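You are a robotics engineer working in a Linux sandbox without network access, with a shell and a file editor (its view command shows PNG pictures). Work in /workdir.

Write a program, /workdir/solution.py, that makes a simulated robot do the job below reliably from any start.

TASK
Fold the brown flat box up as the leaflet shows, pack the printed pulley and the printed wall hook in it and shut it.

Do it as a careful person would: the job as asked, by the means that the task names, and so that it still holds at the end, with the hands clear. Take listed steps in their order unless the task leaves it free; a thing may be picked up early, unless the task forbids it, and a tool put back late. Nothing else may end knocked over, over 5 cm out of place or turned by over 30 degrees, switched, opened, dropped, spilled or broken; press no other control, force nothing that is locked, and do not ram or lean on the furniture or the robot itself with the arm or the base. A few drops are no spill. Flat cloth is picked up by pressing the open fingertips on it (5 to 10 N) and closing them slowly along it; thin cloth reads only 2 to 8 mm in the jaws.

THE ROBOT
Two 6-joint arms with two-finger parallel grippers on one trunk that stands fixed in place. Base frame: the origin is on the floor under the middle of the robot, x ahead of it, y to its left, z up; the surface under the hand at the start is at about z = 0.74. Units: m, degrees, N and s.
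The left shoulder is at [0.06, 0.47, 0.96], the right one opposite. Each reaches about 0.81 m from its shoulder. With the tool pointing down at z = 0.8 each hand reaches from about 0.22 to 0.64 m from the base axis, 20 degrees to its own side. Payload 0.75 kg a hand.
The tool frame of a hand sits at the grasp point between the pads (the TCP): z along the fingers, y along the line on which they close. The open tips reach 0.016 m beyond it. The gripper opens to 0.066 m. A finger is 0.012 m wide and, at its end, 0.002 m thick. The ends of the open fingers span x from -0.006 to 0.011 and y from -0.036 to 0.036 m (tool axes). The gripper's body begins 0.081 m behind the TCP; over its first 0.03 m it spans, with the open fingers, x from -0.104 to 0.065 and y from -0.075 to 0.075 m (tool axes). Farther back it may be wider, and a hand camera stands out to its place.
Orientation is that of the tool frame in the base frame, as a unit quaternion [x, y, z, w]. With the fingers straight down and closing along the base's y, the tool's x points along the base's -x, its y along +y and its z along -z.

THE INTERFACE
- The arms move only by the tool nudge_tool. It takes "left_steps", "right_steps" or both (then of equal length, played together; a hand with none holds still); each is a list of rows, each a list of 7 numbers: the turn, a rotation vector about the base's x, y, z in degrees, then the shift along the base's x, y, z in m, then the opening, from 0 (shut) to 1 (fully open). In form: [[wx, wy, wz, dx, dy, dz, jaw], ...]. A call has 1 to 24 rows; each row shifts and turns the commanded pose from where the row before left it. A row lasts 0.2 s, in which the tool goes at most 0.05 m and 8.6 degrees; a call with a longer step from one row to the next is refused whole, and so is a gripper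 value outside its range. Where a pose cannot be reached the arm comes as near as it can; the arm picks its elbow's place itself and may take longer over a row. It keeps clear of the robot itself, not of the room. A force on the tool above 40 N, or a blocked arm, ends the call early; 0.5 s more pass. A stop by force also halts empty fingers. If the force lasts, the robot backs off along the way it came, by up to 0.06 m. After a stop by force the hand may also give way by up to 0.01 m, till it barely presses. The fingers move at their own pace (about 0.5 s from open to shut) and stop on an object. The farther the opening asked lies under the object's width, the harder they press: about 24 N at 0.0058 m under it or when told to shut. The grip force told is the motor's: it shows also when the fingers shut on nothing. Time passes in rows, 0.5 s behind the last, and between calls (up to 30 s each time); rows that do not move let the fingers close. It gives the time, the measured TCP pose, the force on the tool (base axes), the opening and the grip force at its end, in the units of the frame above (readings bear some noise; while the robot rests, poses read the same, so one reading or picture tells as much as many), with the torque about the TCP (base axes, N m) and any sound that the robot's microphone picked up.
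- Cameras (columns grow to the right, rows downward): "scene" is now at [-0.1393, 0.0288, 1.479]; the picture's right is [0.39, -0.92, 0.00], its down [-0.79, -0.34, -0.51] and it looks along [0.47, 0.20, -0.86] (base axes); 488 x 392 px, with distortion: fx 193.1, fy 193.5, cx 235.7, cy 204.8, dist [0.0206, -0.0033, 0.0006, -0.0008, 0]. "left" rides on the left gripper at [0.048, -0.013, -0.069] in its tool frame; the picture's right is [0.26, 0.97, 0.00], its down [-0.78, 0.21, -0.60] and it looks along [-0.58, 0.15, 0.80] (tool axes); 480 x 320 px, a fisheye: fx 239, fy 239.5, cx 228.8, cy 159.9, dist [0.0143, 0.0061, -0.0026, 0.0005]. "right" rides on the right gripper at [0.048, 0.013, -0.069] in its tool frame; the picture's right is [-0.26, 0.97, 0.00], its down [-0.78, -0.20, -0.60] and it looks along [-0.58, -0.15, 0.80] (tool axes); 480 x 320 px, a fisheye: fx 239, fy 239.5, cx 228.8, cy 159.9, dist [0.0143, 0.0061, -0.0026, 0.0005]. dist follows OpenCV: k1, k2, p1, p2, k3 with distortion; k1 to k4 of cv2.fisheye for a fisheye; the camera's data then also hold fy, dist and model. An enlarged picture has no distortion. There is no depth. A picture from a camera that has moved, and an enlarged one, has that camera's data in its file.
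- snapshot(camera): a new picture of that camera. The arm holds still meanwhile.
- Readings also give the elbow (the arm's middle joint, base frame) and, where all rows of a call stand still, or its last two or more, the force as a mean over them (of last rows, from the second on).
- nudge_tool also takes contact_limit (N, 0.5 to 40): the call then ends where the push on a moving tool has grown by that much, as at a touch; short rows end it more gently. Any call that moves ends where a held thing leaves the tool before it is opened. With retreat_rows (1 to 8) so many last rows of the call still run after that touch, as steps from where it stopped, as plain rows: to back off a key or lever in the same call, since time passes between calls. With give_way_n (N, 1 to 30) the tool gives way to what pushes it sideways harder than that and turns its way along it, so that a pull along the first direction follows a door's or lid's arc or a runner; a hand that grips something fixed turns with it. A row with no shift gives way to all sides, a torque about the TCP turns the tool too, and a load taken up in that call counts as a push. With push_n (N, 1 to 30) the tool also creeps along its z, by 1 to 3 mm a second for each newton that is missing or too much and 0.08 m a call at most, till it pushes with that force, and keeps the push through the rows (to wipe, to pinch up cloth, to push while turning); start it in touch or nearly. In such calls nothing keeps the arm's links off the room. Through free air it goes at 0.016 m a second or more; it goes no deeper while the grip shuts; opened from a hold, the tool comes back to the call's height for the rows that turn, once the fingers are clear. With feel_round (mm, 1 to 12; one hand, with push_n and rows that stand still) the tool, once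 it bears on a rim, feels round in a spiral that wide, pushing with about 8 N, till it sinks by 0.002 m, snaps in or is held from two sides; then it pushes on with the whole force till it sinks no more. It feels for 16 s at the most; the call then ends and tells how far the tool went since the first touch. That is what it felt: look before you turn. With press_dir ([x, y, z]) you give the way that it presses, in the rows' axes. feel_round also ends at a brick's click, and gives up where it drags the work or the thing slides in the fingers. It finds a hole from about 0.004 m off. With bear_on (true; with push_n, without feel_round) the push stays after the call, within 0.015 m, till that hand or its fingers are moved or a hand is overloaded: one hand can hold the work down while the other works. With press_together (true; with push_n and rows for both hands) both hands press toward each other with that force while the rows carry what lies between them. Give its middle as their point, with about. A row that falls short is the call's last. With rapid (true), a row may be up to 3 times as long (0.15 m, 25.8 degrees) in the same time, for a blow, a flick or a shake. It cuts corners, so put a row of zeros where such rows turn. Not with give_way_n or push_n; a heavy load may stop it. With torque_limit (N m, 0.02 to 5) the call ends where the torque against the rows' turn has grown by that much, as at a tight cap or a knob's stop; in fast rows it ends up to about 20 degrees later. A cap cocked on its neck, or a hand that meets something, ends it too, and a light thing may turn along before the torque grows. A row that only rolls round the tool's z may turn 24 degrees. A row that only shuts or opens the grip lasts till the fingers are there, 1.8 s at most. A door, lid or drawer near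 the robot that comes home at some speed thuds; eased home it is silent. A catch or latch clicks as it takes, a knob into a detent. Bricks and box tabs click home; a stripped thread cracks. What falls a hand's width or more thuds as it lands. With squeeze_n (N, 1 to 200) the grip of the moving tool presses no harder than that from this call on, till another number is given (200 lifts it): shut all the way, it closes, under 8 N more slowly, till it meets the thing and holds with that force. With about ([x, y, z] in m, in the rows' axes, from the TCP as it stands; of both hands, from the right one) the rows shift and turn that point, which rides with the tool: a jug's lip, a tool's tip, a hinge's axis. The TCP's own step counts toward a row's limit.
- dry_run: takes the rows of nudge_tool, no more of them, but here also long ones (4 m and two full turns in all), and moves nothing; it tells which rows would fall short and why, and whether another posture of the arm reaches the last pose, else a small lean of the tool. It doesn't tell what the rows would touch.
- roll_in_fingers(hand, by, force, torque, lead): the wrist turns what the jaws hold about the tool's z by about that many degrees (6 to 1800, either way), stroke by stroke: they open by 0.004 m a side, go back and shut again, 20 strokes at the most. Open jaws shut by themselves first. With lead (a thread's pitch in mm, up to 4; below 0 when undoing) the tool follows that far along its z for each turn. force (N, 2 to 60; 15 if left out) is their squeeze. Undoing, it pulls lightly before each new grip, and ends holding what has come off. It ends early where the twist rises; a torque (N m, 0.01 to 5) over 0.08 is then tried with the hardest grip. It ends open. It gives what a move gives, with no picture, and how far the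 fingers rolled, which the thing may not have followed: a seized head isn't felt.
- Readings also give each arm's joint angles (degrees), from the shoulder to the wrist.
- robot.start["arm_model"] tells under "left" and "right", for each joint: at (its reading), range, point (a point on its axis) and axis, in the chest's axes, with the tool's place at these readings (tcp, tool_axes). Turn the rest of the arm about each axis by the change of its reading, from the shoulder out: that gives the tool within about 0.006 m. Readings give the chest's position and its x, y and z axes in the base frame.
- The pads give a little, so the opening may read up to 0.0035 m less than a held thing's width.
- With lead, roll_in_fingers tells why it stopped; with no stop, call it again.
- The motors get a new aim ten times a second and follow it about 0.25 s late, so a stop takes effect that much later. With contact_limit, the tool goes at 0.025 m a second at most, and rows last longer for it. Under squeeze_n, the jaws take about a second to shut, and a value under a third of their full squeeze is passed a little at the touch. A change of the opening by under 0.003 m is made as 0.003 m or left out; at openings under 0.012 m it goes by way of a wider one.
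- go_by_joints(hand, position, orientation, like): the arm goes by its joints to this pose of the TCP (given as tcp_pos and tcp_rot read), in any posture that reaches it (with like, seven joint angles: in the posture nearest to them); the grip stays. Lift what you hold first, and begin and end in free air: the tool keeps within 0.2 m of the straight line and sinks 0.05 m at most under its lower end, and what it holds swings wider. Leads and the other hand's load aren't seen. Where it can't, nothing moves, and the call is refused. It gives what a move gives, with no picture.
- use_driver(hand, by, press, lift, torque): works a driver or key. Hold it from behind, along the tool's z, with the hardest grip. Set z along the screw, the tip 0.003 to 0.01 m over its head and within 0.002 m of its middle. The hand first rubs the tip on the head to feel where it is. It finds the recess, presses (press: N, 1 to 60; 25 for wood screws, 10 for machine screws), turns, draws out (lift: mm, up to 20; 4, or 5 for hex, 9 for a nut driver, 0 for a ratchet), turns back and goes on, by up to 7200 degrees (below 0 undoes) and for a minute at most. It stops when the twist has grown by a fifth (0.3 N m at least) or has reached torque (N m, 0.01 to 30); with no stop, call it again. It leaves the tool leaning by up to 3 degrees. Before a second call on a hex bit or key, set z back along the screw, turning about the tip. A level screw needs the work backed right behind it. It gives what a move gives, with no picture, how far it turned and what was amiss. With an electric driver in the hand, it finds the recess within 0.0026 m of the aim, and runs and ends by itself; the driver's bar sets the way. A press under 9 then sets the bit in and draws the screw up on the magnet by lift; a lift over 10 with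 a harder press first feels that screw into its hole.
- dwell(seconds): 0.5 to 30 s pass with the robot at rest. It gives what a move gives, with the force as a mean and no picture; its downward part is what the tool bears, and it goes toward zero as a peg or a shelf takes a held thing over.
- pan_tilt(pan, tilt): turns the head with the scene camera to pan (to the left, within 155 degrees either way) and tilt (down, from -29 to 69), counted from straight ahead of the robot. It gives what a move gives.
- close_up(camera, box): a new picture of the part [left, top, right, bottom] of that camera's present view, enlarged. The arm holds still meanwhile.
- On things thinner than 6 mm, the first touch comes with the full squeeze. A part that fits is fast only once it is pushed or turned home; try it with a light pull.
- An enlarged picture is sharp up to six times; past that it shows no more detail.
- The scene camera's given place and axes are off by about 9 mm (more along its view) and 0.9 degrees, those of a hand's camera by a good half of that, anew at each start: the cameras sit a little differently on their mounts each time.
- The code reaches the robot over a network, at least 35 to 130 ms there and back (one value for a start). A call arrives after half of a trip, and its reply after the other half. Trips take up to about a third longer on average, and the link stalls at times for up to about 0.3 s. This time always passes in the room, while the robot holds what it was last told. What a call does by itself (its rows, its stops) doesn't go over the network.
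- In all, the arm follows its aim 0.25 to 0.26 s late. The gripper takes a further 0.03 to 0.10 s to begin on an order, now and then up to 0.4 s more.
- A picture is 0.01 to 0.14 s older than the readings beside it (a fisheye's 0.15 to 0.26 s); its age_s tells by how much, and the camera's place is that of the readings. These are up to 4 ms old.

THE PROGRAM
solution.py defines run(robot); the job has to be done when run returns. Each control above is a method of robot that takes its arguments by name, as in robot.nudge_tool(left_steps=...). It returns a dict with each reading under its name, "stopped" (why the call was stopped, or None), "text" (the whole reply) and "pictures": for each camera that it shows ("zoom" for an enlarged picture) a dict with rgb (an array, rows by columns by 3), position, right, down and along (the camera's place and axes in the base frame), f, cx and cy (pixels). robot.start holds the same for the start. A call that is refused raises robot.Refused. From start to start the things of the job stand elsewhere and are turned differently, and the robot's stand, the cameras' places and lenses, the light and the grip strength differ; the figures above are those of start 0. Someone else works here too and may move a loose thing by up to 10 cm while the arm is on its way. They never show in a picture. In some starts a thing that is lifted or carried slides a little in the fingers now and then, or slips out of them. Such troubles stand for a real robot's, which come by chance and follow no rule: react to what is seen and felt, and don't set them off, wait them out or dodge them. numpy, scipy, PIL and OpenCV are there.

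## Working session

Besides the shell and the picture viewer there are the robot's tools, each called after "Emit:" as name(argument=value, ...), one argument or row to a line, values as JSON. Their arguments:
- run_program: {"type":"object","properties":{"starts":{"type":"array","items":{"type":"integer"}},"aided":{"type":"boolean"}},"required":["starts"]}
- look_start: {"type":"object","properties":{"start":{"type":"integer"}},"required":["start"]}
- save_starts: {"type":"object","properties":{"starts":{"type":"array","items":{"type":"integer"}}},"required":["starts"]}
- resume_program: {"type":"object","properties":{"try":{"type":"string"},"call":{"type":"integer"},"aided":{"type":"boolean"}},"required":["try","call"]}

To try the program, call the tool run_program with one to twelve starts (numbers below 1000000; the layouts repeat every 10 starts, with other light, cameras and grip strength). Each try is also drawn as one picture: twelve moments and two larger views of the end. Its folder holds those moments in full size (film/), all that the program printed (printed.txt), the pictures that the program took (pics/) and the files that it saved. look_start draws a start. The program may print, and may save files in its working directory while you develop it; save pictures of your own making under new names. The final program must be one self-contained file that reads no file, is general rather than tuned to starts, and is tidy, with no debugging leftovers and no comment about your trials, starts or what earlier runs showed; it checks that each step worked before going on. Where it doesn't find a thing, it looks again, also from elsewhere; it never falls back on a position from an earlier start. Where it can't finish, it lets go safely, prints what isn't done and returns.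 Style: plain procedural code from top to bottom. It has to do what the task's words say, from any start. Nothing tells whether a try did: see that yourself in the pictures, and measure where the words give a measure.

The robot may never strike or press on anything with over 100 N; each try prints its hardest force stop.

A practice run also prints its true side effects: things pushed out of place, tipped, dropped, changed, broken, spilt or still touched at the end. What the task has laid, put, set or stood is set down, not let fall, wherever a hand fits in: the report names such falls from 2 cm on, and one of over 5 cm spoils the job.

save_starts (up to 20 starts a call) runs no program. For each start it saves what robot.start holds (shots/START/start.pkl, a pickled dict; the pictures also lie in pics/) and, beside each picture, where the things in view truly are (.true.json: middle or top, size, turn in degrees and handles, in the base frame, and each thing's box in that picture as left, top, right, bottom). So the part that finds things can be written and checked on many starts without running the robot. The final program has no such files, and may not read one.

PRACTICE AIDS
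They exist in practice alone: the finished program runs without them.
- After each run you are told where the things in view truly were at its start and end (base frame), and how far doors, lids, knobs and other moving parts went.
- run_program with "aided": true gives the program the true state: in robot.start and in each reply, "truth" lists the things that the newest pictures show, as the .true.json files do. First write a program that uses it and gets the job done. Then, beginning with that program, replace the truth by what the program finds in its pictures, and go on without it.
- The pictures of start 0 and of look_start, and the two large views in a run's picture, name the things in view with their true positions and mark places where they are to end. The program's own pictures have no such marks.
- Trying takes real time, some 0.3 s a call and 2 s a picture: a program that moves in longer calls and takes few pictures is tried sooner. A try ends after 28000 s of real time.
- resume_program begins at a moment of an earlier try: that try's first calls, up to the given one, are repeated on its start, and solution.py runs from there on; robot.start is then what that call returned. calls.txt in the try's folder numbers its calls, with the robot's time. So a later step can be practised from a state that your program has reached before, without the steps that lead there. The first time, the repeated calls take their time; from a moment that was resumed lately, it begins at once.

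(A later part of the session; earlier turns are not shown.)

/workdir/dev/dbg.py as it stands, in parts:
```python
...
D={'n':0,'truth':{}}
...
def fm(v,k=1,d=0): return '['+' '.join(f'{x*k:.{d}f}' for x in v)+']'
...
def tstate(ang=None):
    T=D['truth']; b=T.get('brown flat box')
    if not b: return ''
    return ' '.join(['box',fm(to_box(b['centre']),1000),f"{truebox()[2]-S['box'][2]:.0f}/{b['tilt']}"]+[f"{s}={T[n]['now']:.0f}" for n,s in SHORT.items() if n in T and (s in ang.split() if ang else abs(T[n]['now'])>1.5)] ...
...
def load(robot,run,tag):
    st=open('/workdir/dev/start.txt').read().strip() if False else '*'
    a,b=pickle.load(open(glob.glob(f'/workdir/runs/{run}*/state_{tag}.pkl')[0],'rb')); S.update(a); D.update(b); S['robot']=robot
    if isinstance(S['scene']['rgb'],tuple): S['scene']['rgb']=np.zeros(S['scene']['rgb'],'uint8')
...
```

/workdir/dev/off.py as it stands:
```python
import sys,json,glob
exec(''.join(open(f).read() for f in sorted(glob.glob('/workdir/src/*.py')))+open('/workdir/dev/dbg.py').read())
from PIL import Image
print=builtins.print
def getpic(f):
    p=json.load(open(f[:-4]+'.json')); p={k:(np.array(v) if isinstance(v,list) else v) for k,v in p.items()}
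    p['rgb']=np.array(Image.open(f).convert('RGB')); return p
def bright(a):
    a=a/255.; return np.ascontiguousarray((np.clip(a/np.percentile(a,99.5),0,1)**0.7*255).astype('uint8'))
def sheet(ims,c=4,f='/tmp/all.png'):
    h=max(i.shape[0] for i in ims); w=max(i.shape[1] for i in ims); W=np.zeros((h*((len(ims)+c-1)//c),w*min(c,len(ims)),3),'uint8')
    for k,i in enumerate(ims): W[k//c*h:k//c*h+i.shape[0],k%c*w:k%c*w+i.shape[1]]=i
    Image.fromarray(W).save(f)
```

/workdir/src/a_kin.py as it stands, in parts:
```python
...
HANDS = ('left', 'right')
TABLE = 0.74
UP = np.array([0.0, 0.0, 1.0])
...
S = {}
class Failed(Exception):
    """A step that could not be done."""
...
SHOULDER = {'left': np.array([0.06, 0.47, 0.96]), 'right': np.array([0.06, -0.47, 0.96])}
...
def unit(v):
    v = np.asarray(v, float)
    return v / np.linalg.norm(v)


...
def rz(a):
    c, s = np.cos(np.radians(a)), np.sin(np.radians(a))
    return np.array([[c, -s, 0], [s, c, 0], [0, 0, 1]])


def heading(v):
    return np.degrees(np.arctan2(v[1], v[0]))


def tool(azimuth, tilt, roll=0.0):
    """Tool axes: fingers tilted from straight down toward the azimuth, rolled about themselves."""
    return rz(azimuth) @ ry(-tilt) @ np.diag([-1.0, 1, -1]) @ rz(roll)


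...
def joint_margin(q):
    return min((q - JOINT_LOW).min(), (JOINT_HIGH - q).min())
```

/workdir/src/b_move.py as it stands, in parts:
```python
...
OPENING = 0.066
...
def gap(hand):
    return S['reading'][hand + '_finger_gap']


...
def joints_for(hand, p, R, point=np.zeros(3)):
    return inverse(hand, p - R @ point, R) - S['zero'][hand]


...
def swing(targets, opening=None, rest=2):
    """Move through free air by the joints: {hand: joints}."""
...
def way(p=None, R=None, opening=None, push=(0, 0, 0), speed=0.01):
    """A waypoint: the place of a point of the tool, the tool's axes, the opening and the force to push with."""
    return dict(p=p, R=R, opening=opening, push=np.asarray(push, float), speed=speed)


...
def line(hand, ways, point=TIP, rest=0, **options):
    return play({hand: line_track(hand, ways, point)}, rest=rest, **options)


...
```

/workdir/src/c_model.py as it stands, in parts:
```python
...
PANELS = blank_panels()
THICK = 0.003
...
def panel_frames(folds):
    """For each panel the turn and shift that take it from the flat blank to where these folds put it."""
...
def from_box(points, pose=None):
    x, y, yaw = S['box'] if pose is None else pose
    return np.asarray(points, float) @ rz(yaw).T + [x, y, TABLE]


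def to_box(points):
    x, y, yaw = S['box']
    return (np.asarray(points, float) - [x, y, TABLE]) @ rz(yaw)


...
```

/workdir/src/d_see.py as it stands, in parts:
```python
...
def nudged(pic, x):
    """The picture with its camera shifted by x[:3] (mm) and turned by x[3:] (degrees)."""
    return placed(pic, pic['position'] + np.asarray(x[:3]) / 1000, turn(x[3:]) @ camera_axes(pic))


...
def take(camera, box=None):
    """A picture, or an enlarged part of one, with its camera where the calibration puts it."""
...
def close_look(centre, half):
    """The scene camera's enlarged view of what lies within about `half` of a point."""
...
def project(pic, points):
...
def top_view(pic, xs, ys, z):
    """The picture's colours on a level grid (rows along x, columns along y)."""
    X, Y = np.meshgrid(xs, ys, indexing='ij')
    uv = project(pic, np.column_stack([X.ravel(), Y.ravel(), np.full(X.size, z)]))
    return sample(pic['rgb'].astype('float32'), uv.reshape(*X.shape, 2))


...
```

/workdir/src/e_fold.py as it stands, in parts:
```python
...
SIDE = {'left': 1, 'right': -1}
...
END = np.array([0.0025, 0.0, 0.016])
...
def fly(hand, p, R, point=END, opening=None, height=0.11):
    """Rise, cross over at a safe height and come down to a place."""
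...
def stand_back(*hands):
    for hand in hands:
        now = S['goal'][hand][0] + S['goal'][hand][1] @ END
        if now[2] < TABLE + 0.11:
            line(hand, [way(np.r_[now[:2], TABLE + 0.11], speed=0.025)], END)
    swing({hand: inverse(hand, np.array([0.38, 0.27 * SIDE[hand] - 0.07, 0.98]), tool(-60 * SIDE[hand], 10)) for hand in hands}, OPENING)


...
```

View /tmp/all.png

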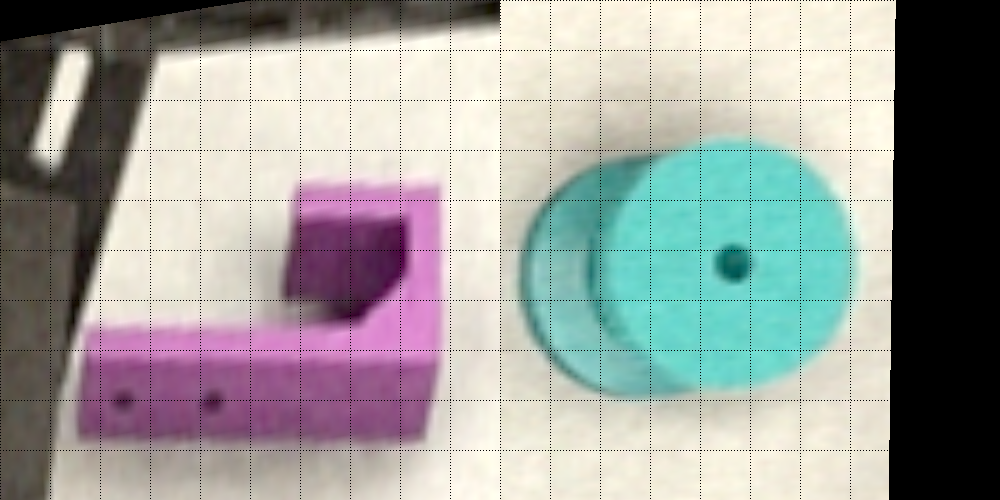

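```bash
cd /workdir; cat > src/d_see2.py <<'EOF'


# ---------------------------------------------------------------- seeing the half-folded box and the parts

def warmth(rgb):
    return (rgb[..., 0] - rgb[..., 2]) / (rgb.sum(-1) + 30)


def silhouette(pic, pose, folds):
    mask = np.zeros(pic['rgb'].shape[:2], 'uint8')
    for name, (A, a) in panel_frames(folds).items():
        corners = np.array([(x, y, z) for x, y in PANELS[name][3] for z in (0, THICK)])
        uv = np.clip(project(pic, from_box(corners @ A.T + a, pose)), -2000, 2000)
        cv2.fillConvexPoly(mask, cv2.convexHull(np.round(16 * uv).astype('int32')), 1, shift=4)
    return mask


def learn_colours(pic):
    """How warm the card and the table around it look in this light, and how bright the card is."""
    rgb, card = pic['rgb'].astype('float32'), silhouette(pic, S['box'], S['folds'])
    around = cv2.dilate(card, np.ones((31, 31))) > card
    S['colours'] = np.percentile(warmth(rgb)[around], 35), np.median(warmth(rgb)[card > 0]), np.median(rgb[card > 0].sum(1))


def card_votes(pic):
    """+1 where the picture shows card, -1 where it shows something else, 0 where it is too dark to tell."""
    table, card, bright = S['colours']
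    rgb = cv2.GaussianBlur(pic['rgb'].astype('float32'), (0, 0), 0.8)
    votes = np.clip(4 * ((warmth(rgb) - table) / (card - table) - 0.55), -1, 1)
    votes[rgb[..., 1] < 0.9 * rgb[..., 2]] = 0
    dark = cv2.morphologyEx(((rgb.sum(2) < 0.55 * bright) & (votes < 0)).astype('uint8'), cv2.MORPH_OPEN, np.ones((3, 3)))
    votes[(dark > 0) | (rgb.sum(2) < 0.25 * bright)] = 0
    return votes


def match_box(pic, pose, folds, free=(), steps=(8, 4, 2, 1, 0.5)):
    """The pose and the free folds whose silhouette covers the card best, and the share of its rim that agrees."""
    votes = card_votes(pic)
    scale = np.array([0.001, 0.001, 0.4] + [1.0] * len(free))

    def shape(x):
        return silhouette(pic, x[:3], {**folds, **dict(zip(free, x[3:]))})

    def score(x):
        return cv2.sumElems(votes * shape(x))[0]

    x = np.r_[pose, [folds.get(name, 0) for name in free]]
    best = score(x)
    for step in steps:
        improved = True
        while improved:
            improved = False
            for move in step * np.vstack([np.diag(scale), -np.diag(scale)]):
                tried = score(x + move)
                while tried > best:
                    x, best, improved = x + move, tried, True
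                    tried = score(x + move)
    mask = shape(x)
    inner, outer = mask > cv2.erode(mask, np.ones((17, 17))), cv2.dilate(mask, np.ones((17, 17))) > mask
    return x[:3], dict(zip(free, x[3:])), (votes[inner].mean() - votes[outer].mean()) / 2


# name: the outline, the place to grip it and the width there. The hook is gripped across its x.
PARTS = {'pulley': (0.025 * np.array([rz(a)[0, :2] for a in range(0, 360, 15)]), (0, 0), 0.05),
         'wall hook': (np.array([(-36, -18), (36, -18), (36, 18), (7, 18), (7, 11), (29, 11), (29, -3), (21, -11), (-36, -11)]) / 1000,
                       (-0.014, -0.0145), 0.007)}
PART_HEIGHT = 0.019


def part_colour(name, rgb):
    r, g, b = np.nan_to_num(rgb).transpose(2, 0, 1)
    if name == 'pulley':
        return (np.minimum(g, b) - r > 0.08 * (r + g + b) + 4) & (b > 0.78 * g) & (g > 0.8 * b)
    return (np.minimum(r, b) - g > 0.05 * (r + g + b) + 3) & (b > 0.6 * r) & (r > 0.6 * b)


def fit_part(name, pic, near, reach):
    """A part's place, turn and side up within `reach` of a point, and how well its shape fits there."""
    cell, size = 0.001, 60
    xs, ys = (c + np.arange(-reach - size * cell, reach + size * cell, cell) for c in near[:2])
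    seen = part_colour(name, top_view(pic, xs, ys, TABLE)).astype('float32')
    seen = cv2.morphologyEx(seen, cv2.MORPH_CLOSE, np.ones((5, 5)))
    above = pic['position'] - [*near[:2], TABLE]
    best = dict(fit=0.0)
    for yaw, mirror in [(0, 1)] if name == 'pulley' else [(yaw, mirror) for yaw in range(0, 360, 4) for mirror in (1, -1)]:
        outline, shape = (PARTS[name][0] * [1, mirror]) @ rz(yaw)[:2, :2].T, np.zeros((2 * size + 1, 2 * size + 1), 'uint8')
        for z in np.linspace(0, PART_HEIGHT, 6):
            corners = (above[:2] + (outline - above[:2]) * above[2] / (above[2] - z)) / cell + size
            cv2.fillPoly(shape, [np.round(16 * corners[:, ::-1]).astype('int32')], 1, shift=4)
        shared = cv2.matchTemplate(seen, shape.astype('float32'), cv2.TM_CCORR)
        i, j = np.unravel_index(shared.argmax(), shared.shape)
        fit = shared[i, j] / (shape.sum() + seen[i:i + 2 * size + 1, j:j + 2 * size + 1].sum() - shared[i, j])
        if fit > best['fit']:
            best = dict(fit=fit, place=np.array([xs[i + size], ys[j + size], TABLE]), yaw=yaw, mirror=mirror)
    return best


def find_part(name):
    """Look over the table for a patch of the part's colour and size, then look at that closely."""
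    cell = 0.003
    xs, ys = np.arange(0.24, 0.80, cell), np.arange(-0.42, 0.42, cell)
    for pic in (lambda: close_look(np.array([0.52, 0, TABLE]), 0.3), lambda: take('scene')):
        seen = part_colour(name, top_view(pic(), xs, ys, TABLE + PART_HEIGHT / 2)).astype('uint8')
        _, _, stats, middles = cv2.connectedComponentsWithStats(seen)
        areas = stats[1:, 4] * cell ** 2
        for k in [k for k in np.argsort(np.abs(areas - 0.0024)) if 0.0002 < areas[k] < 0.0045][:3]:
            near = np.array([xs[0] + cell * middles[k + 1, 1], ys[0] + cell * middles[k + 1, 0], TABLE])
            part = fit_part(name, close_look(near, 0.09), near, 0.03)
            if part['fit'] > 0.35:
                return part
    return None
EOF
cat > src/g_pack.py <<'EOF'


# ---------------------------------------------------------------- packing

def comfort(hand, p, R, point=END):
    """How many degrees the arm's joints keep from their limits and from the stretched arm."""
    q = joints_for(hand, p, R, point)
    return min(joint_margin(q), q[2] - 32)


def part_grip(name, part, hand, tilt, flip):
    """The tool's axes, and the fingertips' place for an opening, that grip a part with the fingers tilted outward."""
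    _, (u, v), width = PARTS[name]
    middle = part['place'] + rz(part['yaw']) @ [u, part['mirror'] * v, PART_HEIGHT / 2]
    R = tool(heading(middle - SHOULDER[hand]), tilt)
    if name == 'wall hook':
        across = unit(np.cross(R[:, 2], rz(part['yaw'])[:, 0]))
        R = np.column_stack([np.cross(across, R[:, 2]), across, R[:, 2]])
    R = R @ rz(flip)

    def place(opening):
        height = TABLE + 0.004 + abs(R[2, 1]) * opening / 2 + 0.006 * abs(R[2, 0])
        return middle + R[:, 2] * (height - middle[2]) / R[2, 2]

    return R, place


def place_in_box(name, part, hand, R, p):
    """The best of the ways to set a part that is held like this down in its half of the bottom: comfort, place, axes."""
    options = []
    for side in (1, -1):
        if name == 'pulley':
            spin, spot = S['box'][2] + 90 * side - heading(R[:, 1]), (-0.03, -0.003)
        else:
            spin, spot = S['box'][2] + 90 * side - part['yaw'], (0.025 if side * part['mirror'] < 0 else 0.037, -0.004 - 0.014 * side)
        grip = part['place'] + rz(part['yaw']) @ [PARTS[name][1][0], part['mirror'] * PARTS[name][1][1], 0]
        p1, R1 = from_box([*spot, THICK]) + rz(spin) @ (p - grip), rz(spin) @ R
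        wrist = abs(joints_for(hand, p1, R1, END)[5] - joints_for(hand, p, R, END)[5])
        options.append((min(comfort(hand, p1 + z * UP, R1) for z in (0, 0.07)) - wrist / 100, p1, R1))
    return max(options, key=lambda option: option[0])


def plan_grip(name, part):
    """The hand, tilt and roll that reach a part with the most upright fingers."""
    for tilt in range(0, 56, 5):
        options = []
        for hand in HANDS:
            for flip in (0, 180):
                R, place = part_grip(name, part, hand, tilt, flip)
                ease = min(comfort(hand, place(0) - back * R[:, 2], R) for back in (0, 0.06))
                if tilt <= 15:
                    ease = min(ease, place_in_box(name, part, hand, R, place(0))[0] + 2)
                options.append((min(ease, 10) - 2 * (R[2, 0] > 0.3) - abs(joints_for(hand, place(0), R, END)[5]) / 200, hand, flip))
        ease, hand, flip = max(options)
        if ease > 3:
            return hand, tilt, flip
    raise Failed('the %s lies out of reach' % name)


def holding(hand, name):
    width = PARTS[name][2]
    return S['reading'][hand + '_grasp_force'] > 3 and 0.4 * width < gap(hand) < width + 0.015


def grip_part(name, part, hand, tilt, flip):
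    """Look again from close by, then close the fingers on the part. Tells where it was gripped, or None."""
    width = PARTS[name][2]
    opening = min(width + 0.03, OPENING)
    R, place = part_grip(name, part, hand, tilt, flip)
    fly(hand, place(opening) - 0.06 * R[:, 2], R, END, OPENING, 0.2)
    line(hand, [way()], END, rest=2)
    again = fit_part(name, take(hand), part['place'], 0.03)
    if again['fit'] < 0.45 or np.linalg.norm(again['place'] - part['place']) > 0.02:
        return None
    if again['fit'] > 0.7 and np.cos(np.radians(again['yaw'] - part['yaw'])) > 0.9:
        part = again
    R, place = part_grip(name, part, hand, tilt, flip)
    line(hand, [way(place(opening) - 0.04 * R[:, 2], R, opening), way(place(opening), speed=0.006)], END, rest=1)
    line(hand, [way(place(width + 0.008), opening=width + 0.004, speed=0.005), way(opening=0)], END, rest=2)
    return (part, R, place(width + 0.008)) if holding(hand, name) else None


def release(hand, name):
    p, R, _ = S['goal'][hand]
    line(hand, [way(opening=min(max(gap(hand), PARTS[name][2]) + 0.012, OPENING), speed=0.004)], END, rest=1)
    line(hand, [way(p + R @ END + 0.07 * UP)], END)


def in_box(name, part):
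    """Whether the part lies on the bottom, clear of where the wings and the flap come down."""
    outline = np.column_stack([PARTS[name][0] * [1, part['mirror']], 0 * PARTS[name][0][:, 0]])
    x, y, _ = to_box(part['place'] + outline @ rz(part['yaw']).T).T
    return np.abs(x).max() < 0.074 and -0.076 < y.min() and y.max() < 0.06


def pack(name):
    set_down = False
    for _ in range(8):
        part = find_part(name)
        if part is None:
            raise Failed('the %s was not found' % name)
        if set_down and in_box(name, part):
            return
        set_down = False
        hand, tilt, flip = plan_grip(name, part)
        gripped = grip_part(name, part, hand, tilt, flip)
        if gripped:
            part, R, p = gripped
            if tilt > 15:
                line(hand, [way(p + [0.585, 0.22 * SIDE[hand], TABLE] - part['place'])], END, rest=1)
            else:
                _, p1, R1 = place_in_box(name, part, hand, R, p)
                line(hand, [way(p + 0.075 * UP)], END)
                if holding(hand, name):
                    swing({hand: joints_for(hand, p1 + 0.072 * UP, R1, END)})
                if holding(hand, name):
                    line(hand, [way(p1 + 0.02 * UP), way(p1, push=-1.5 * UP, speed=0.005)], END, rest=2)
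                    set_down = holding(hand, name)
        release(hand, name)
        stand_back(hand)
    raise Failed('the %s could not be put in the box' % name)
EOF
cat > /tmp/t.py <<'EOF'
exec(open('/workdir/dev/off.py').read())
import time
def st(run,call):
    a,b=pickle.load(open(glob.glob(f'runs/{run}*/state_{call}.pkl')[0],'rb')); S.update(a); D.update(b)
def gp(f): return nudged(getpic(f),S['mount']['scene'])
st('039',269); p=gp('runs/039_start6/pics/324_zoom.png')
S['folds']={n:90 for n in ('near side','far side','near back ear','far back ear','near front ear','far front ear','front','top','inner')}
learn_colours(p); print(S['colours'])
ims=[]
def test(p,free,d=(0,0,0)):
    t=time.time(); pose,f,agree=match_box(p,S['box']+d,S['folds'],free,steps=(16,8,4,2,1,0.5))
    print(fm((pose-S['box'])*[1000,1000,1],1,1),f,round(agree,2),'true',tstate(),'%.1fs'%(time.time()-t))
    v=card_votes(p); im=np.dstack([((v+1)*127).astype('uint8')]*3); m=silhouette(p,pose,{**S['folds'],**f}); im[m>cv2.erode(m,np.ones((3,3)))]=(255,0,0); ims.append(im)
test(p,()); test(p,(),(0.06,0.07,25))
F=dict(S['folds'])
st('041',287); S['folds']={**F,'back':50}; test(gp('runs/041_start6/pics/346_zoom.png'),('back',))
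st('043',346); S['folds']={**F,'back':44,'near wing':70,'far wing':70}; test(gp('runs/043_start6/pics/411_zoom.png'),('back','near wing','far wing'))
st('044',393); S['folds']={**F,'back':90,'lid':80,'near wing':88,'far wing':88,'flap':88}; p=gp('runs/044_start6/pics/467_zoom.png'); test(p,('lid',)); 
st('044',375); S['folds']={**F,'back':90,'lid':55,'near wing':88,'far wing':88,'flap':56}; p=gp('runs/044_start6/pics/444_zoom.png'); test(p,('lid',)); 
print(fit_part('pulley',p,np.array([0.65,0.13,TABLE]),0.03)); print(fit_part('wall hook',gp('runs/043_start6/pics/385_zoom.png'),np.array([0.56,-0.21,TABLE]),0.03))
sheet(ims,3)
EOF
python3 /tmp/t.py
```

```text
(np.float32(0.040572792), np.float32(0.17), np.float32(280.0))
[1.0 -0.5 -0.2] {} 0.91 true box [3 1 1] -0/0 sN=91 sF=90 fN=90 fF=90 bN=83 bF=84 F=89 T=84 I=95 0.1s
[2.5 -0.5 -0.6] {} 0.91 true box [3 1 1] -0/0 sN=91 sF=90 fN=90 fF=90 bN=83 bF=84 F=89 T=84 I=95 0.1s
[4.0 -0.5 -0.6] {'back': np.float64(44.0)} 0.82 true box [5 1 2] 0/0 sN=90 sF=90 fN=90 fF=90 bN=86 bF=86 F=90 T=84 I=97 B=42 0.2s
[8.5 -2.5 -0.8] {'back': np.float64(40.0), 'near wing': np.float64(-10.0), 'far wing': np.float64(79.0)} 0.62 true box [7 3 7] 1/3 sN=89 sF=89 fN=90 fF=90 bN=85 bF=85 F=90 T=82 I=98 B=41 wN=85 wF=83 0.2s
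[-1.5 3.5 -0.2] {'lid': np.float64(96.0)} 0.9 true box [1 6 1] 0/0 sN=90 sF=90 fN=90 fF=90 bN=90 bF=90 F=90 T=81 I=98 B=88 L=95 wN=88 wF=88 P=85 0.1s
[0.0 0.5 -0.2] {'lid': np.float64(67.0)} 0.84 true box [1 2 1] 0/0 sN=89 sF=89 fN=90 fF=90 bN=90 bF=90 F=90 T=81 I=98 B=90 L=66 wN=87 wF=87 P=55 0.1s
{'fit': np.float64(0.9217081850533808), 'place': array([0.649, 0.132, 0.74 ]), 'yaw': 0, 'mirror': 1}
{'fit': np.float64(0.8681434599156118), 'place': array([ 0.563, -0.218,  0.74 ]), 'yaw': 260, 'mirror': 1}
```

View /tmp/all.png

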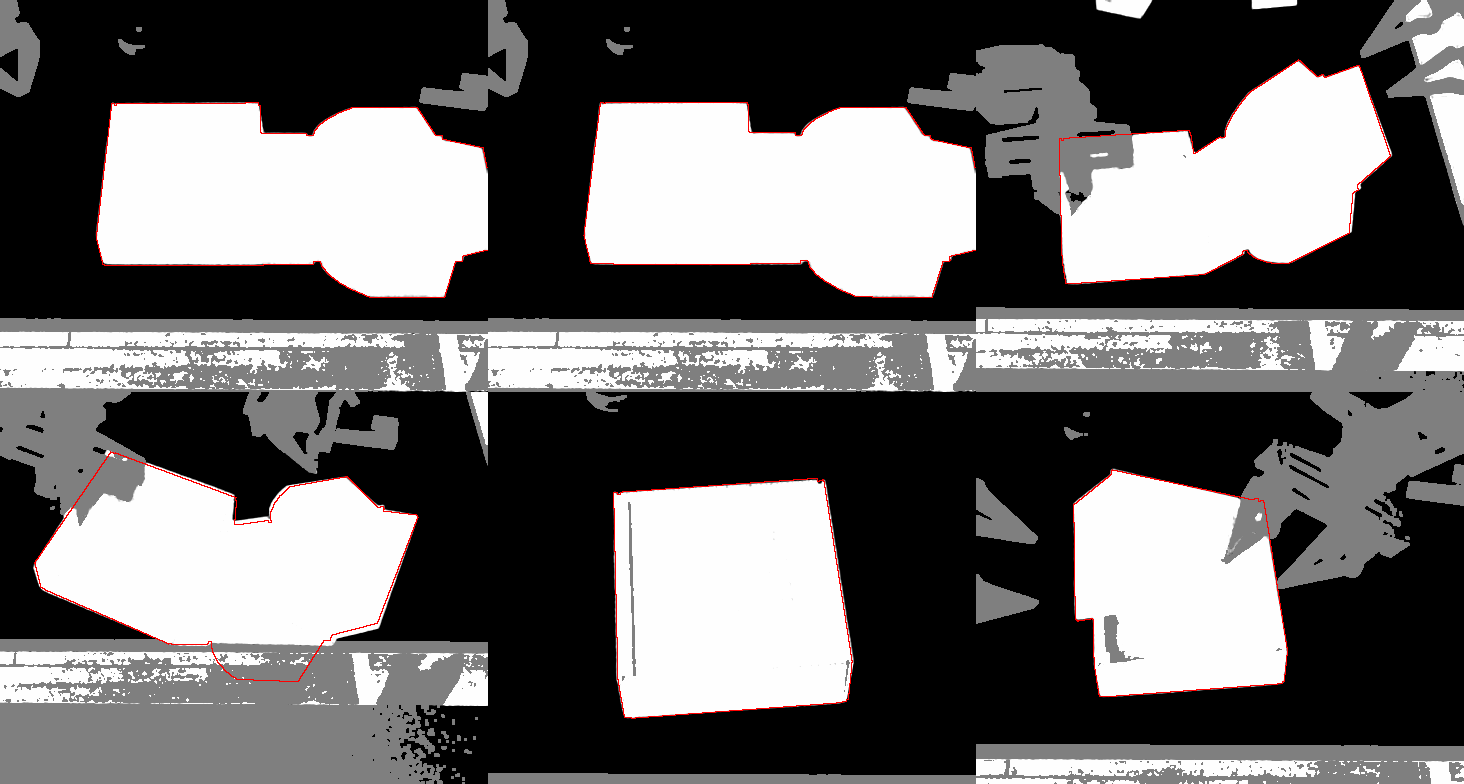

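```bash
cd /workdir; ls; wc -l src/*.py dev/*; cat src/a_kin.py src/b_move.py
```

```text
dev
pics
runs
shots
solution.py
src
start0
   97 src/a_kin.py
  152 src/b_move.py
   84 src/c_model.py
  299 src/d_see.py
  111 src/d_see2.py
  260 src/e_fold.py
  136 src/f_lid.py
  121 src/g_pack.py
   72 dev/dbg.py
   90 dev/geo.py
    2 dev/l.sh
  240 dev/lib.py
    2 dev/mk.sh
   13 dev/off.py
   17 dev/sheet.py
   28 dev/t1.py
   27 dev/t2.py
   48 dev/t3.py
   22 dev/t4.py
   22 dev/t5.py
    6 dev/t6.py
   13 dev/t7.py
   10 dev/t8.py
 1872 total
import re

import cv2
import numpy as np
from scipy.optimize import least_squares
from scipy.spatial.transform import Rotation

HANDS = ('left', 'right')
TABLE = 0.74
UP = np.array([0.0, 0.0, 1.0])

# What the program knows at the moment: readings, commands, calibration, the box's pose and folds.
S = {}


class Failed(Exception):
    """A step that could not be done."""


# ---------------------------------------------------------------- geometry and arm kinematics

SHOULDER = {'left': np.array([0.06, 0.47, 0.96]), 'right': np.array([0.06, -0.47, 0.96])}
TOOL_LENGTH = 0.1997
TOOL_IN_WRIST = np.array([[0.0, 0, 1], [0, 1, 0], [-1, 0, 0]])
JOINT_LOW = np.array([-170, -100, 17, -170, 8, -171])
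JOINT_HIGH = np.array([170, 68.5, 170, 170, 122, 171])


def unit(v):
    v = np.asarray(v, float)
    return v / np.linalg.norm(v)


def turn(degrees):
    return Rotation.from_rotvec(np.asarray(degrees, float), degrees=True).as_matrix()


def turn_of(R):
    return Rotation.from_matrix(R).as_rotvec(degrees=True)


def rx(a):
    c, s = np.cos(np.radians(a)), np.sin(np.radians(a))
    return np.array([[1, 0, 0], [0, c, -s], [0, s, c]])


def ry(a):
    c, s = np.cos(np.radians(a)), np.sin(np.radians(a))
    return np.array([[c, 0, s], [0, 1, 0], [-s, 0, c]])


def rz(a):
    c, s = np.cos(np.radians(a)), np.sin(np.radians(a))
    return np.array([[c, -s, 0], [s, c, 0], [0, 0, 1]])


def heading(v):
    return np.degrees(np.arctan2(v[1], v[0]))


def tool(azimuth, tilt, roll=0.0):
    """Tool axes: fingers tilted from straight down toward the azimuth, rolled about themselves."""
    return rz(azimuth) @ ry(-tilt) @ np.diag([-1.0, 1, -1]) @ rz(roll)


def forward(hand, q):
    base = rz(q[0])
    forearm = base @ ry(q[1] + q[2] - 90)
    wrist = SHOULDER[hand] + base @ ry(q[1]) @ [0.06, 0, 0.3] + 0.3 * forearm[:, 0]
    R = forearm @ rx(q[3]) @ ry(q[4]) @ rx(q[5]) @ TOOL_IN_WRIST
    return wrist + TOOL_LENGTH * R[:, 2], R


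def inverse(hand, p, R):
    w = p - TOOL_LENGTH * R[:, 2] - SHOULDER[hand]
    upper, offset = np.hypot(0.3, 0.06), np.degrees(np.arctan2(0.06, 0.3))
    bend = np.arccos(np.clip((w @ w - upper ** 2 - 0.09) / (0.6 * upper), -1, 1))
    lean = np.arctan2(np.hypot(w[0], w[1]), w[2]) - np.arctan2(0.3 * np.sin(bend), upper + 0.3 * np.cos(bend))
    q = [heading(w), np.degrees(lean) - offset, np.degrees(bend) + offset]
    M = (rz(q[0]) @ ry(q[1] + q[2] - 90)).T @ R @ TOOL_IN_WRIST.T
    wrist = [np.arctan2(M[1, 0], -M[2, 0]), np.arccos(np.clip(M[0, 0], -1, 1)), np.arctan2(M[0, 1], M[0, 2])]
    return np.array([*q, *np.degrees(wrist)])


def leverage(hand, q, point=np.zeros(3)):
    """How a point of the tool moves with each joint (m per radian), one row for each joint."""
    def place(q):
        p, R = forward(hand, q)
        return p + R @ point

    return np.array([place(q + step) - place(q) for step in 0.001 * np.eye(6)]) / np.radians(0.001)


def joint_margin(q):
    return min((q - JOINT_LOW).min(), (JOINT_HIGH - q).min())


# ---------------------------------------------------------------- moving the arms

# Each joint sticks within a band around its command (degrees), sags under the arm's weight and yields to
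# a load (degrees per N m). The commands lead by that much.
BAND = np.array([0.13, 1.08, 0.39, 0.14, 0.18, 0.16])
SAG = np.array([0, 2.2, 1.2, 2.0, 0.4, 0])
YIELD = np.array([0.35, 0.41, 0.23, 1.4, 0.6, 1.4])
OPENING = 0.066
TIP = np.array([0.0025, 0.0, 0.015])
TIP_CORNER = np.array([0.0085, 0.033, 0.015])


def note(reply):
    if 'clock' in reply:
        S['reading'] = reply
    return reply


def read_pose(hand):
    r = S['reading']
    return np.array(r[hand + '_tcp_pos']), Rotation.from_quat(r[hand + '_tcp_rot']).as_matrix()


def read_joints(hand):
    return inverse(hand, *read_pose(hand))


def true_pose(hand):
    return forward(hand, read_joints(hand) + S['zero'][hand])


def gap(hand):
    return S['reading'][hand + '_finger_gap']


def command_for(hand, q, way):
    return forward(hand, q + SAG * leverage(hand, q)[:, 2] + [0, -0.24, 0, 0, 0, 0] + BAND * way)


def hold_joints(hand, q):
    """Make these joint angles the place from which the next move is reckoned."""
    S['aim'][hand], S['goal'][hand] = q, (*forward(hand, q + S['zero'][hand]), np.zeros(3))


def learn_command(hand, gain=0.2):
    """After a move through free air, the readings tell where the command really stands."""
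    p, R = S['command'][hand]
    p1, R1 = command_for(hand, read_joints(hand), S['way'][hand])
    S['command'][hand] = (p + gain * (p1 - p), turn(gain * turn_of(R1 @ R.T)) @ R)


def joints_for(hand, p, R, point=np.zeros(3)):
    return inverse(hand, p - R @ point, R) - S['zero'][hand]


def rows_to(targets):
    """The rows that take each hand's command to {hand: (joints, opening)}."""
    steps = {}
    for hand, (q, opening) in targets.items():
        S['way'][hand] = np.clip(S['way'][hand] + (q - S['aim'][hand]) / 0.1, -1, 1)
        p, R = command_for(hand, q, S['way'][hand])
        p0, R0 = S['command'][hand]
        steps[hand] = np.r_[turn_of(R @ R0.T), p - p0]
        S['aim'][hand], S['command'][hand], S['opening'][hand] = q, (p, R), opening
    n = 1 + int(max(max(np.linalg.norm(s[:3]) / 8.55, np.linalg.norm(s[3:]) / 0.0499) for s in steps.values()))
    return [{hand: [float(v) for v in (*(step / n), np.clip(S['opening'][hand] / OPENING, 0, 1))] for hand, step in steps.items()}] * n


def play(tracks, rest=0, **options):
    """Run {hand: [(joints, opening), ...]} and return the replies' text. A stop by force raises Failed."""
    length = max(len(track) for track in tracks.values()) + rest
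    text, i, rows, before = '', 0, [], {}
    while i < length or rows:
        while i < length and len(rows) < 24:
            before[i] = dict(S['aim']), dict(S['way'])
            rows += [(i, row) for row in rows_to({hand: track[min(i, len(track) - 1)] for hand, track in tracks.items()})]
            i += 1
        reply = note(S['robot'].nudge_tool(**{hand + '_steps': [row[hand] for _, row in rows[:24]] for hand in tracks}, **options))
        text += reply['text']
        if not reply['stopped']:
            rows = rows[24:]
            continue
        # A stop sets the commands of both hands to where they stand.
        for hand in HANDS:
            S['command'][hand] = read_pose(hand)
            if hand in tracks:
                S['way'][hand] = np.zeros(6)
                learn_command(hand, 0.4)
        slipped = re.search(r'row (\d+).*left the tool', reply['stopped'])
        if not slipped:
            for hand in HANDS:
                S['way'][hand] = np.zeros(6)
                hold_joints(hand, read_joints(hand))
            raise Failed('a move was stopped: ' + reply['stopped'])
        i, rows = rows[min(int(slipped.group(1)), len(rows)) - 1][0], []
        S['aim'], S['way'] = before[i]
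        tracks = {hand: tracks.get(hand, [(S['aim'][hand], S['opening'][hand])]) for hand in HANDS}
    return text


def swing(targets, opening=None, rest=2):
    """Move through free air by the joints: {hand: joints}."""
    tracks = {}
    for hand, q in targets.items():
        q0 = S['aim'][hand]
        (p0, R0), (p1, R1) = forward(hand, q0), forward(hand, q)
        n = 1 + int(max(np.linalg.norm(p1 - p0) / 0.035, np.linalg.norm(turn_of(R1 @ R0.T)) / 7.5, np.abs(q - q0).max() / 9))
        tracks[hand] = [(q0 + (q - q0) * (i + 1) / n, S['opening'][hand] if opening is None else opening) for i in range(n)]
    play(tracks, rest=rest)
    for hand, q in targets.items():
        learn_command(hand)
        hold_joints(hand, q)


def way(p=None, R=None, opening=None, push=(0, 0, 0), speed=0.01):
    """A waypoint: the place of a point of the tool, the tool's axes, the opening and the force to push with."""
    return dict(p=p, R=R, opening=opening, push=np.asarray(push, float), speed=speed)


def line_track(hand, ways, point=TIP):
    """Straight lines of a point of the tool through the waypoints; what they leave out stays as it was."""
    p0, R0, push0 = S['goal'][hand]
    p0, opening0, track = p0 + R0 @ point, S['opening'][hand], []
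    for w in ways:
        p, R, opening = (old if w[key] is None else w[key] for key, old in (('p', p0), ('R', R0), ('opening', opening0)))
        spun = turn_of(R @ R0.T)
        travel = np.linalg.norm(p - p0) + 0.002 * np.linalg.norm(w['push'] - push0)
        n = 1 + int(max(travel, 0.0015 * np.linalg.norm(spun), 0.5 * abs(opening - opening0)) / w['speed'])
        for t in np.arange(1, n + 1) / n:
            q = joints_for(hand, p0 + t * (p - p0), turn(t * spun) @ R0, point)
            if joint_margin(q) < -1.5:
                raise Failed('a place is out of the %s arm\'s reach' % hand)
            track.append((q + YIELD * (leverage(hand, q, point) @ (push0 + t * (w['push'] - push0))), opening0 + t * (opening - opening0)))
        p0, R0, opening0, push0 = p, R, opening, w['push']
    S['goal'][hand] = (p0 - R0 @ point, R0, push0)
    return track


def line(hand, ways, point=TIP, rest=0, **options):
    return play({hand: line_track(hand, ways, point)}, rest=rest, **options)


def tip_at(hand, point=TIP):
    p, R = true_pose(hand)
    return p + R @ point


def park_joints(hand):
    side = 1 if hand == 'left' else -1
    return inverse(hand, np.array([0.40, 0.40 * side, 1.02]), tool(0, 10))
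```

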